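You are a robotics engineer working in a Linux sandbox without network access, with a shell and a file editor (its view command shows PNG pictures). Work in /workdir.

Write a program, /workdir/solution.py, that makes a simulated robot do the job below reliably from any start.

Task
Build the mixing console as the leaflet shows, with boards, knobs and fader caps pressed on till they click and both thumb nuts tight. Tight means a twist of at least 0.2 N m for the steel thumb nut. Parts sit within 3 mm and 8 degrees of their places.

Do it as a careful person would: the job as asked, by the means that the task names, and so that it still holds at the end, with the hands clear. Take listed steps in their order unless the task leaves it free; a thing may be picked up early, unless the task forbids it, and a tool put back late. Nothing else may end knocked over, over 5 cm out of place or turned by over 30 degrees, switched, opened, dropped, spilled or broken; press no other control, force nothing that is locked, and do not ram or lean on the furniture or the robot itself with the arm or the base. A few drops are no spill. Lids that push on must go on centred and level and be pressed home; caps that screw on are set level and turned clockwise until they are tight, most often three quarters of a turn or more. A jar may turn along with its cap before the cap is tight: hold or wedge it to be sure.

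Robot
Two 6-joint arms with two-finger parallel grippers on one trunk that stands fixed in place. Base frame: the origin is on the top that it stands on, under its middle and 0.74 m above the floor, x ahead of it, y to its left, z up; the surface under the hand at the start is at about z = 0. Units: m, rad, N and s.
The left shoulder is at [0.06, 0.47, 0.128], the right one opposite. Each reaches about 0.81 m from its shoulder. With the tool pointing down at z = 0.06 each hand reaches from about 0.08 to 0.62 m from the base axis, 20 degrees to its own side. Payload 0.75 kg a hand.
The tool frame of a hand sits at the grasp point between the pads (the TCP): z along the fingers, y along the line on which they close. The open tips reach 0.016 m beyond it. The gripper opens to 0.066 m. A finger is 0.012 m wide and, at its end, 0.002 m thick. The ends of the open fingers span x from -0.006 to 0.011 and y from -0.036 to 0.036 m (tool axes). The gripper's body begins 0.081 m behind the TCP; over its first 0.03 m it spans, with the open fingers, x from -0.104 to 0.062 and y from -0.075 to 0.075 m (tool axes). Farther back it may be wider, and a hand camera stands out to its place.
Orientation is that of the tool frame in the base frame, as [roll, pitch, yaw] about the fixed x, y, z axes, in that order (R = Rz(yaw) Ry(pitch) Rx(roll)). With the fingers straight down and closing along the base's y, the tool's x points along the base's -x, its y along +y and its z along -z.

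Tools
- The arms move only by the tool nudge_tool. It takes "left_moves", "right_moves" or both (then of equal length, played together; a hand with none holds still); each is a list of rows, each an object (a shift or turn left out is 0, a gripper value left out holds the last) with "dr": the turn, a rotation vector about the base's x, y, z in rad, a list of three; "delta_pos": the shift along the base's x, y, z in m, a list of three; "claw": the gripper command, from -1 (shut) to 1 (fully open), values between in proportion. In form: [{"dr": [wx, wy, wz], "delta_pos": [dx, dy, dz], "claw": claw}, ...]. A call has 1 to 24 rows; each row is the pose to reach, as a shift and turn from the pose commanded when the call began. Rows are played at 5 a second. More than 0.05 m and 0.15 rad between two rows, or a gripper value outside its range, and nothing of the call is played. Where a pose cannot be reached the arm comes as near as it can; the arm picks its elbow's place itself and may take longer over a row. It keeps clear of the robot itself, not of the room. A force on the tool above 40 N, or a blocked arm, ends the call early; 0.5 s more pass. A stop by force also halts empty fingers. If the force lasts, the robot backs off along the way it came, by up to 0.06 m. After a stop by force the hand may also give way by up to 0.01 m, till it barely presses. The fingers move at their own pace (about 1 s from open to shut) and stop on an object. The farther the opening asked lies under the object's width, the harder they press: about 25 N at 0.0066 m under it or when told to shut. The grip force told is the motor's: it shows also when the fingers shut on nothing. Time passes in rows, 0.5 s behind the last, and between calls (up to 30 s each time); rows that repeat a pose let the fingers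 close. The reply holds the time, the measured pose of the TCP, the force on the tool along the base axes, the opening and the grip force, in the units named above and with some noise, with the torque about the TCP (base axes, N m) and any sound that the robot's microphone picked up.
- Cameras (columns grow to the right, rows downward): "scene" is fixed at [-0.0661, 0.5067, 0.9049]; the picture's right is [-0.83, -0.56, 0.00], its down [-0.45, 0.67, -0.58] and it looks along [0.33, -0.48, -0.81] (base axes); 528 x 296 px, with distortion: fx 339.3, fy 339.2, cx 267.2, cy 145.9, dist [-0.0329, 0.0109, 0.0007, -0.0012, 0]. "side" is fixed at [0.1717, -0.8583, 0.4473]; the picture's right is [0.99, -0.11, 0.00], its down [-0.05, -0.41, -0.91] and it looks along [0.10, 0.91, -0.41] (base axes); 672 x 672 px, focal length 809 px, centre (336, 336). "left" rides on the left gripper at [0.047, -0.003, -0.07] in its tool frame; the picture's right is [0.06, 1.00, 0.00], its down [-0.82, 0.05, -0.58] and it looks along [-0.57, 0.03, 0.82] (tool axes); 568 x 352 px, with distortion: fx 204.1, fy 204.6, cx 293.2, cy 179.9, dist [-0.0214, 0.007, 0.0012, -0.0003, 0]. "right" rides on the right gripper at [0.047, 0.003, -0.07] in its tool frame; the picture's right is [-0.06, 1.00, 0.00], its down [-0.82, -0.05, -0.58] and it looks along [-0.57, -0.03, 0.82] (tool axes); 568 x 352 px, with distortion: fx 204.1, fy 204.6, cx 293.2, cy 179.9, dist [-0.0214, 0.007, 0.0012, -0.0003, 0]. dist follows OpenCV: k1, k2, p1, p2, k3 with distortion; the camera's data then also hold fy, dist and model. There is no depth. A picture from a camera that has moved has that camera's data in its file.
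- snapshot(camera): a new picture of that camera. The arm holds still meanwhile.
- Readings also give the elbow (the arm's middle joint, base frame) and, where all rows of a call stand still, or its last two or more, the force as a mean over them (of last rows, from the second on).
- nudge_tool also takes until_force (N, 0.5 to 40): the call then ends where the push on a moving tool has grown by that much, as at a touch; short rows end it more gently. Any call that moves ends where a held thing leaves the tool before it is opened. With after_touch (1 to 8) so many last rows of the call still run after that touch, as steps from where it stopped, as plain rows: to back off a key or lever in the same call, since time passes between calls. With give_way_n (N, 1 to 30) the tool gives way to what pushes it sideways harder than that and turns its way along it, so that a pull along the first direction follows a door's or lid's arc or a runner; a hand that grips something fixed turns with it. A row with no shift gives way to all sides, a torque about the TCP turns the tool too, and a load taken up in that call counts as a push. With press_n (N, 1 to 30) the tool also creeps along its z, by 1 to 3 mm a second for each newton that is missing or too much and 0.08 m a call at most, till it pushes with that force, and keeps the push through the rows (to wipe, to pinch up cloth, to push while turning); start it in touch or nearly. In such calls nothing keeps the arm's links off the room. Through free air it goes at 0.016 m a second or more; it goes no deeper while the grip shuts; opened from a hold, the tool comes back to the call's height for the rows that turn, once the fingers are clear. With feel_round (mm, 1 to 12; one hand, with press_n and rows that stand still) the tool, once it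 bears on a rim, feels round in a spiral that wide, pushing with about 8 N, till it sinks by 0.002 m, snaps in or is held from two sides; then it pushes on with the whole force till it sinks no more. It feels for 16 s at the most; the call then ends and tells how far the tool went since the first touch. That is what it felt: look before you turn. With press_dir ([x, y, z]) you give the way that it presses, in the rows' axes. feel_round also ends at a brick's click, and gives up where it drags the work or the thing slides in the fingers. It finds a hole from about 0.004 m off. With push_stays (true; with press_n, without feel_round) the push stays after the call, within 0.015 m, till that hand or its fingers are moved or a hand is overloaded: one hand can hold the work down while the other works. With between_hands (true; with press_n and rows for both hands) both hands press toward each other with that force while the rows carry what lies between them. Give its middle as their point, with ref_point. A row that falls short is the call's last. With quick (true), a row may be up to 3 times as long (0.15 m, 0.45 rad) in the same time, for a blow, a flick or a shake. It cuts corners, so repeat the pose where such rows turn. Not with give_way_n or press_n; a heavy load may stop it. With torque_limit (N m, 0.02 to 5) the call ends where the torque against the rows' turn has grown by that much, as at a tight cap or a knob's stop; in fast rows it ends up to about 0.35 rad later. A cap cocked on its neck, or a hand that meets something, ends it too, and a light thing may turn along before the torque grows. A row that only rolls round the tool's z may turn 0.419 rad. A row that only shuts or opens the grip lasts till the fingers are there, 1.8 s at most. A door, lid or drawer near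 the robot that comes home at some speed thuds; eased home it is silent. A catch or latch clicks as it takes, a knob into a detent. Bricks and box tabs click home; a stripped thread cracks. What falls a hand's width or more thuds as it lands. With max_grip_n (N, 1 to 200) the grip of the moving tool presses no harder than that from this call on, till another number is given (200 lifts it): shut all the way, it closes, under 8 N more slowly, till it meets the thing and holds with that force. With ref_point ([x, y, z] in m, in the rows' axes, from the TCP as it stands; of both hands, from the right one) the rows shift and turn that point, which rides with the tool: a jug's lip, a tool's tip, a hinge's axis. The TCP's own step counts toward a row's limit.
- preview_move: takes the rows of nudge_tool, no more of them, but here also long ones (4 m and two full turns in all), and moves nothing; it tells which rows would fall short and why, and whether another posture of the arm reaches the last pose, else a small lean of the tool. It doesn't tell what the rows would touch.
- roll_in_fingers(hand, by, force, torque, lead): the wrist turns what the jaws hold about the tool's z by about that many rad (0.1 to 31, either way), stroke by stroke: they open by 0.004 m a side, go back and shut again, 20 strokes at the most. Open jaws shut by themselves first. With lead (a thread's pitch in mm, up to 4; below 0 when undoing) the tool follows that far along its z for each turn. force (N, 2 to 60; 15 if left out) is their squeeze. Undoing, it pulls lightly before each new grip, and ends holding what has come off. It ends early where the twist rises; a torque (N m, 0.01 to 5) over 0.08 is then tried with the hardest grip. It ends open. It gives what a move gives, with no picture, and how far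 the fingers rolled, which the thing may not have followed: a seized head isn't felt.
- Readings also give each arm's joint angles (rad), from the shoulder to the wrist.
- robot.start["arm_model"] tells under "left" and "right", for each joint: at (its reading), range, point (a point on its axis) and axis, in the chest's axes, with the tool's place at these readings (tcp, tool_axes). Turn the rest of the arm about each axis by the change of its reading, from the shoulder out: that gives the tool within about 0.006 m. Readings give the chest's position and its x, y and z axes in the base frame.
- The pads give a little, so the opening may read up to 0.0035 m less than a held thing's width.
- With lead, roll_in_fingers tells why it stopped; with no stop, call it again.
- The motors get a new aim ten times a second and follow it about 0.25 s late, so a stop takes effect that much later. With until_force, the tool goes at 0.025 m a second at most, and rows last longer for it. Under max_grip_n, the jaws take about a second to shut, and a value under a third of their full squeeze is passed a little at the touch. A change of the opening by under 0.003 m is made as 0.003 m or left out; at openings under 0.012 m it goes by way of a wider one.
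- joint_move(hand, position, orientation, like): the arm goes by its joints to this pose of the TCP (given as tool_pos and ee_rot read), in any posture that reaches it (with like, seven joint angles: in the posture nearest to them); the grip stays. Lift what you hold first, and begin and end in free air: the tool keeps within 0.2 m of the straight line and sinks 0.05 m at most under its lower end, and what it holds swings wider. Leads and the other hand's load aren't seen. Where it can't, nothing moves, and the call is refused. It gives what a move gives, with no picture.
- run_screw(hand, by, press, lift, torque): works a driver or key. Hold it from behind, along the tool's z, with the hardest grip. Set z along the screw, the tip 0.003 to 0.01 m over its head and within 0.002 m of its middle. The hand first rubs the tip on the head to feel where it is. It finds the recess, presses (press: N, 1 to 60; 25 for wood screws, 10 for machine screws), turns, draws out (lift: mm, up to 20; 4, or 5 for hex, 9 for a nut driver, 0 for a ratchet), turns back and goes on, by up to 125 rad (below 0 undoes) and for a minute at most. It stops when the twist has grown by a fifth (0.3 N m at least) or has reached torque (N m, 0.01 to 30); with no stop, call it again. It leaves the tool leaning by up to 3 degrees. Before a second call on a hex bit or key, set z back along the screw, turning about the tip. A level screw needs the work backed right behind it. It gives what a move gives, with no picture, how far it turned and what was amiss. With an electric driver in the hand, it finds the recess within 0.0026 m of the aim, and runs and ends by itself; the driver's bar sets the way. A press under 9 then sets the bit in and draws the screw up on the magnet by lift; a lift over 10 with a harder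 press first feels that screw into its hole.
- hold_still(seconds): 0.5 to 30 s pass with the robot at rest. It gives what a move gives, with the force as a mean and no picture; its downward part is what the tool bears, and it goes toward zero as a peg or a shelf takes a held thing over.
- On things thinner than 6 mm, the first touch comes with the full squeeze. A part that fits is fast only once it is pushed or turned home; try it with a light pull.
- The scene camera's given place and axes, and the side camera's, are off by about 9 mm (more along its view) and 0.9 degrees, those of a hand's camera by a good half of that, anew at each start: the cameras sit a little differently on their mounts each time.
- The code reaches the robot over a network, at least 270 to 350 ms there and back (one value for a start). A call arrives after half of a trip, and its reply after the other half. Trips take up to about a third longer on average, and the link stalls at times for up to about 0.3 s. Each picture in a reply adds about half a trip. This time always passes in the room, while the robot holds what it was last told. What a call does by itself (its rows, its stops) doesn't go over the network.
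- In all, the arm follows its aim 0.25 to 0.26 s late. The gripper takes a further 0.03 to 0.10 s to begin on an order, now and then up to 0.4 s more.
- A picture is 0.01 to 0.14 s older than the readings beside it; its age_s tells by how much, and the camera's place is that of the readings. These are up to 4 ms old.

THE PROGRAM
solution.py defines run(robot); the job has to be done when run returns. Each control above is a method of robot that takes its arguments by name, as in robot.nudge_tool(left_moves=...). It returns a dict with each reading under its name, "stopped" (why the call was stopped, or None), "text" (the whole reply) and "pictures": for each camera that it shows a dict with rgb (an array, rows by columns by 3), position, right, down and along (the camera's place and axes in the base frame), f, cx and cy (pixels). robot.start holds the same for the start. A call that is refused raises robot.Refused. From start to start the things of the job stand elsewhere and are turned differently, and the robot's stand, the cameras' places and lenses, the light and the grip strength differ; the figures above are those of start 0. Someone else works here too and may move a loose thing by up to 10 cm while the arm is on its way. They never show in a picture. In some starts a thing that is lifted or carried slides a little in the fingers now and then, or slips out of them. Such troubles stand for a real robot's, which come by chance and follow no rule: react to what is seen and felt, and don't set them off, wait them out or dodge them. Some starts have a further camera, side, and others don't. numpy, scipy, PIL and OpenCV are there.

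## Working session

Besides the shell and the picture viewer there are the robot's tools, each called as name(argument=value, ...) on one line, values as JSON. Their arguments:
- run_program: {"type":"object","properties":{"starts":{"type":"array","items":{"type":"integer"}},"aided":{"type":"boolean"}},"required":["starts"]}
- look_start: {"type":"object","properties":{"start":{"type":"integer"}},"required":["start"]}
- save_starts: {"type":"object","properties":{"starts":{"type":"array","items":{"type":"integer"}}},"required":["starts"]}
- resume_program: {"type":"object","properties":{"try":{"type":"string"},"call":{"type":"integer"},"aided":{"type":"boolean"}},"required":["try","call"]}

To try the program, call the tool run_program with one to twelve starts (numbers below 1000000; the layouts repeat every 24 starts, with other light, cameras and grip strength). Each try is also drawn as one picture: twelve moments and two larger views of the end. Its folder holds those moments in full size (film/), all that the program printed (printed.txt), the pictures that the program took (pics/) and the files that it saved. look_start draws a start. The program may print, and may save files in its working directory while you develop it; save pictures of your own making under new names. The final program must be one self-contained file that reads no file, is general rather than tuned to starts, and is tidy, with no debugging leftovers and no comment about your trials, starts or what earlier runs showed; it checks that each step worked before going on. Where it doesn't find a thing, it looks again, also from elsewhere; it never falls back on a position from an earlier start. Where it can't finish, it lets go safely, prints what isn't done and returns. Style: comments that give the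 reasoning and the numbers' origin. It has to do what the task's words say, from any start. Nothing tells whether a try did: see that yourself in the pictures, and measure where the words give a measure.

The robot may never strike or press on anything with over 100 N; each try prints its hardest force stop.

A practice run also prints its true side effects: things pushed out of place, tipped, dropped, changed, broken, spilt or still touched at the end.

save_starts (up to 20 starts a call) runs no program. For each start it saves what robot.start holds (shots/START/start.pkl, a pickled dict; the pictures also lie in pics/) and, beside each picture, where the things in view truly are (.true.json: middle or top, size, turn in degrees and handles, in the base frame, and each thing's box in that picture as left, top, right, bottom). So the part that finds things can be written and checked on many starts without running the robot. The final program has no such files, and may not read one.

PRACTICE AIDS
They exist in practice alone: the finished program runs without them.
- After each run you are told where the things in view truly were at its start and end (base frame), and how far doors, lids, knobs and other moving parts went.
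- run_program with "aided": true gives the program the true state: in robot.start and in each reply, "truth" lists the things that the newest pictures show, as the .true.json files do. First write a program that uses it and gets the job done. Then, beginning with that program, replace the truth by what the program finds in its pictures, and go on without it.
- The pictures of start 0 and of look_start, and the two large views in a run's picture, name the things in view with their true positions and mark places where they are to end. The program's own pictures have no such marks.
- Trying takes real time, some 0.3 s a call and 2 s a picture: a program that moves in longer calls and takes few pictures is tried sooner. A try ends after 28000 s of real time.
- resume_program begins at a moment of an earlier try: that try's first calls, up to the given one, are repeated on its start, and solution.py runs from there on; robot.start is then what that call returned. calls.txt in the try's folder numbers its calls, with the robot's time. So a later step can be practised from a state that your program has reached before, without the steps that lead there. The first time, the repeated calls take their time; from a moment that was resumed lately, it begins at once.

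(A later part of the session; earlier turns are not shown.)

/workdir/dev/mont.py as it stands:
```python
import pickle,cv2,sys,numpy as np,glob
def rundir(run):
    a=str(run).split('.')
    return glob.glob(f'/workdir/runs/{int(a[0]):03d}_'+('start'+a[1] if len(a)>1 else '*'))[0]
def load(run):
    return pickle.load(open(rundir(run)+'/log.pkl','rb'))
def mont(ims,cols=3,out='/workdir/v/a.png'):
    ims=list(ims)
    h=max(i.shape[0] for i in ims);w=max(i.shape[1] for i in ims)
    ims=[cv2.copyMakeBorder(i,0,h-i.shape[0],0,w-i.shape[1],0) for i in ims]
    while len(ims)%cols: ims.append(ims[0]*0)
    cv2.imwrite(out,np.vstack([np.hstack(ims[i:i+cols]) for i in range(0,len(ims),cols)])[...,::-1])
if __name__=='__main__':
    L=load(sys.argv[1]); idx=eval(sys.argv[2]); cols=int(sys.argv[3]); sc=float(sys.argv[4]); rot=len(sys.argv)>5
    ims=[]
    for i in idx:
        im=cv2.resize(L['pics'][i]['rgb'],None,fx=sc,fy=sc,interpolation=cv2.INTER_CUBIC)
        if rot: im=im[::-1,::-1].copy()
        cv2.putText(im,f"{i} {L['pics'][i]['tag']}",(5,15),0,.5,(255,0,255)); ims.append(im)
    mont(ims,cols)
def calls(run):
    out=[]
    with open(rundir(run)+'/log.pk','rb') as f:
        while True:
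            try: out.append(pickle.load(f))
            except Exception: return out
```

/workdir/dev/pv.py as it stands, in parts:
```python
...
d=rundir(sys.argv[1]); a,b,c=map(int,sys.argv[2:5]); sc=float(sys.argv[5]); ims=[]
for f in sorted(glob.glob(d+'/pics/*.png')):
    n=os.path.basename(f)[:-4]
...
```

View /workdir/v/b.png

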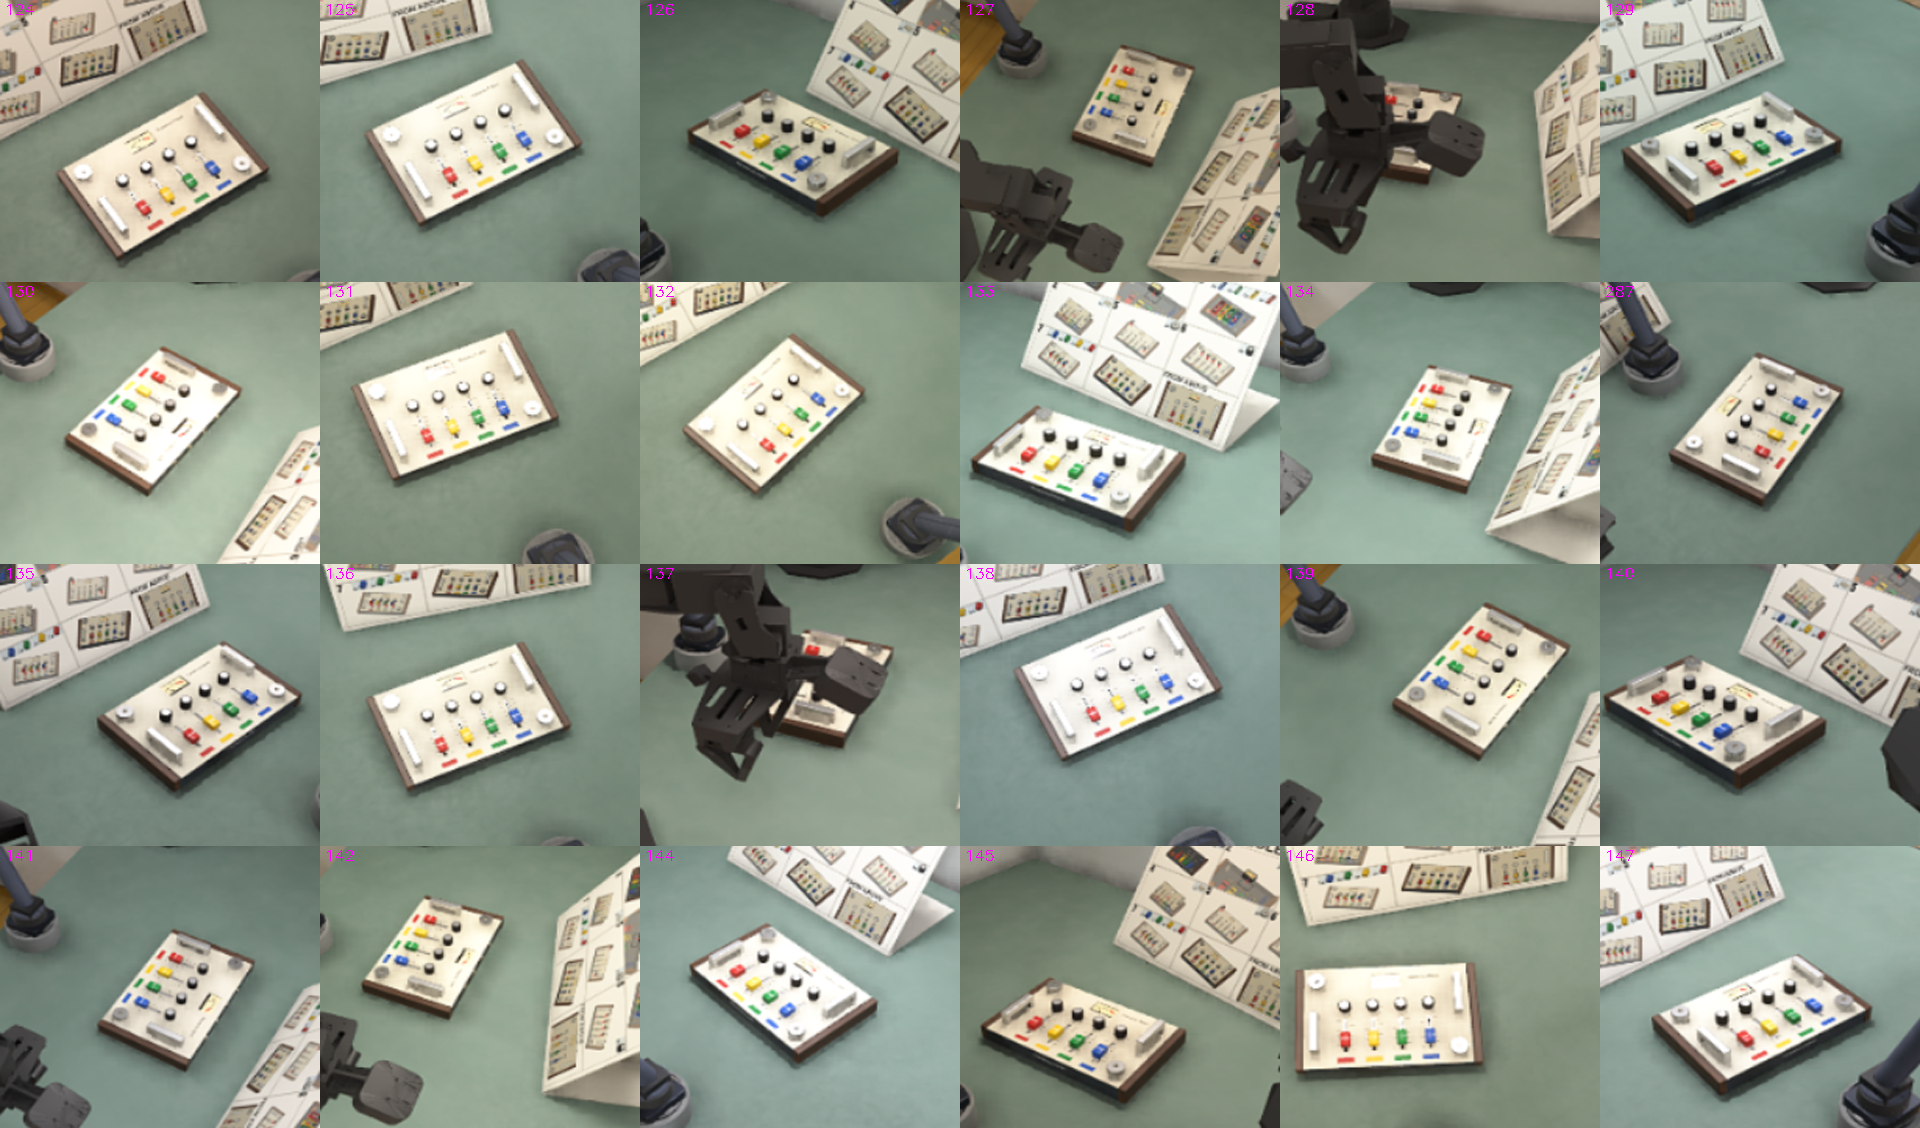

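```bash
cd /workdir/dev && python3 - <<'E'
from mont import *
import os
ims=[]
for r in ('43.128','44.137'):
    F=sorted(glob.glob(rundir(r)+'/pics/*.png'),key=lambda f:int(os.path.basename(f).split('_')[0]))
    for f in (F[-22],F[-15],F[-8],F[-1]):
        im=cv2.resize(cv2.imread(f)[...,::-1],None,fx=.7,fy=.7); cv2.putText(im,r,(4,14),0,.5,(255,0,255)); ims.append(im)
mont(ims,4,'/workdir/v/b.png')
E
```

```text
(no output)
```

View /workdir/v/b.png

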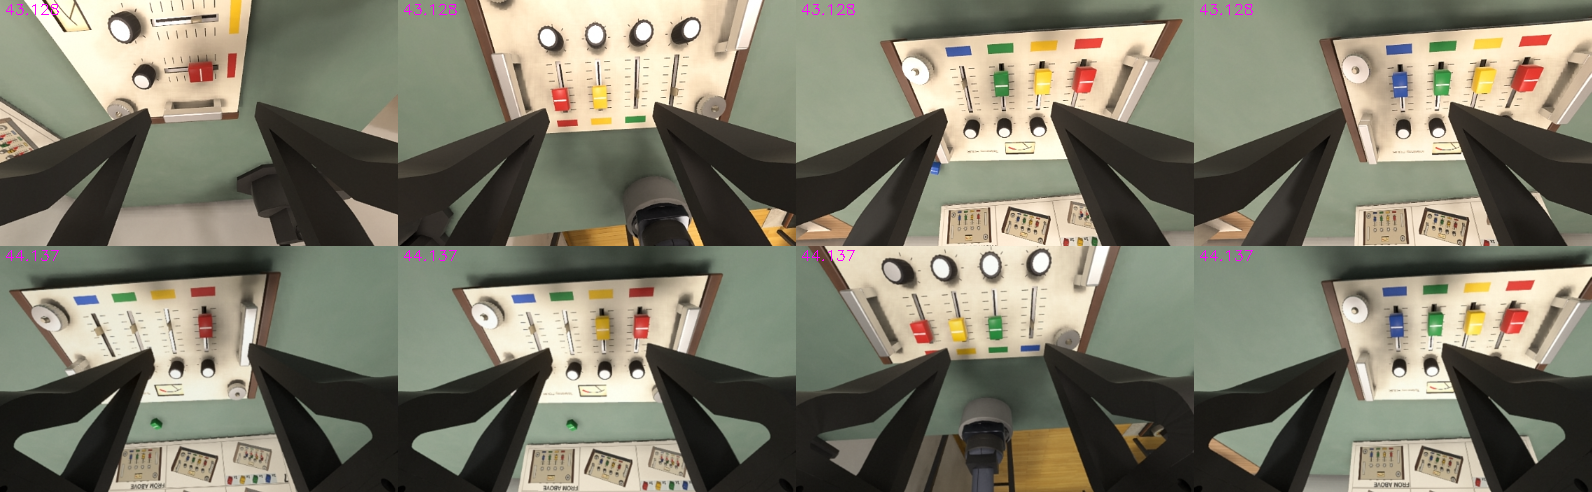

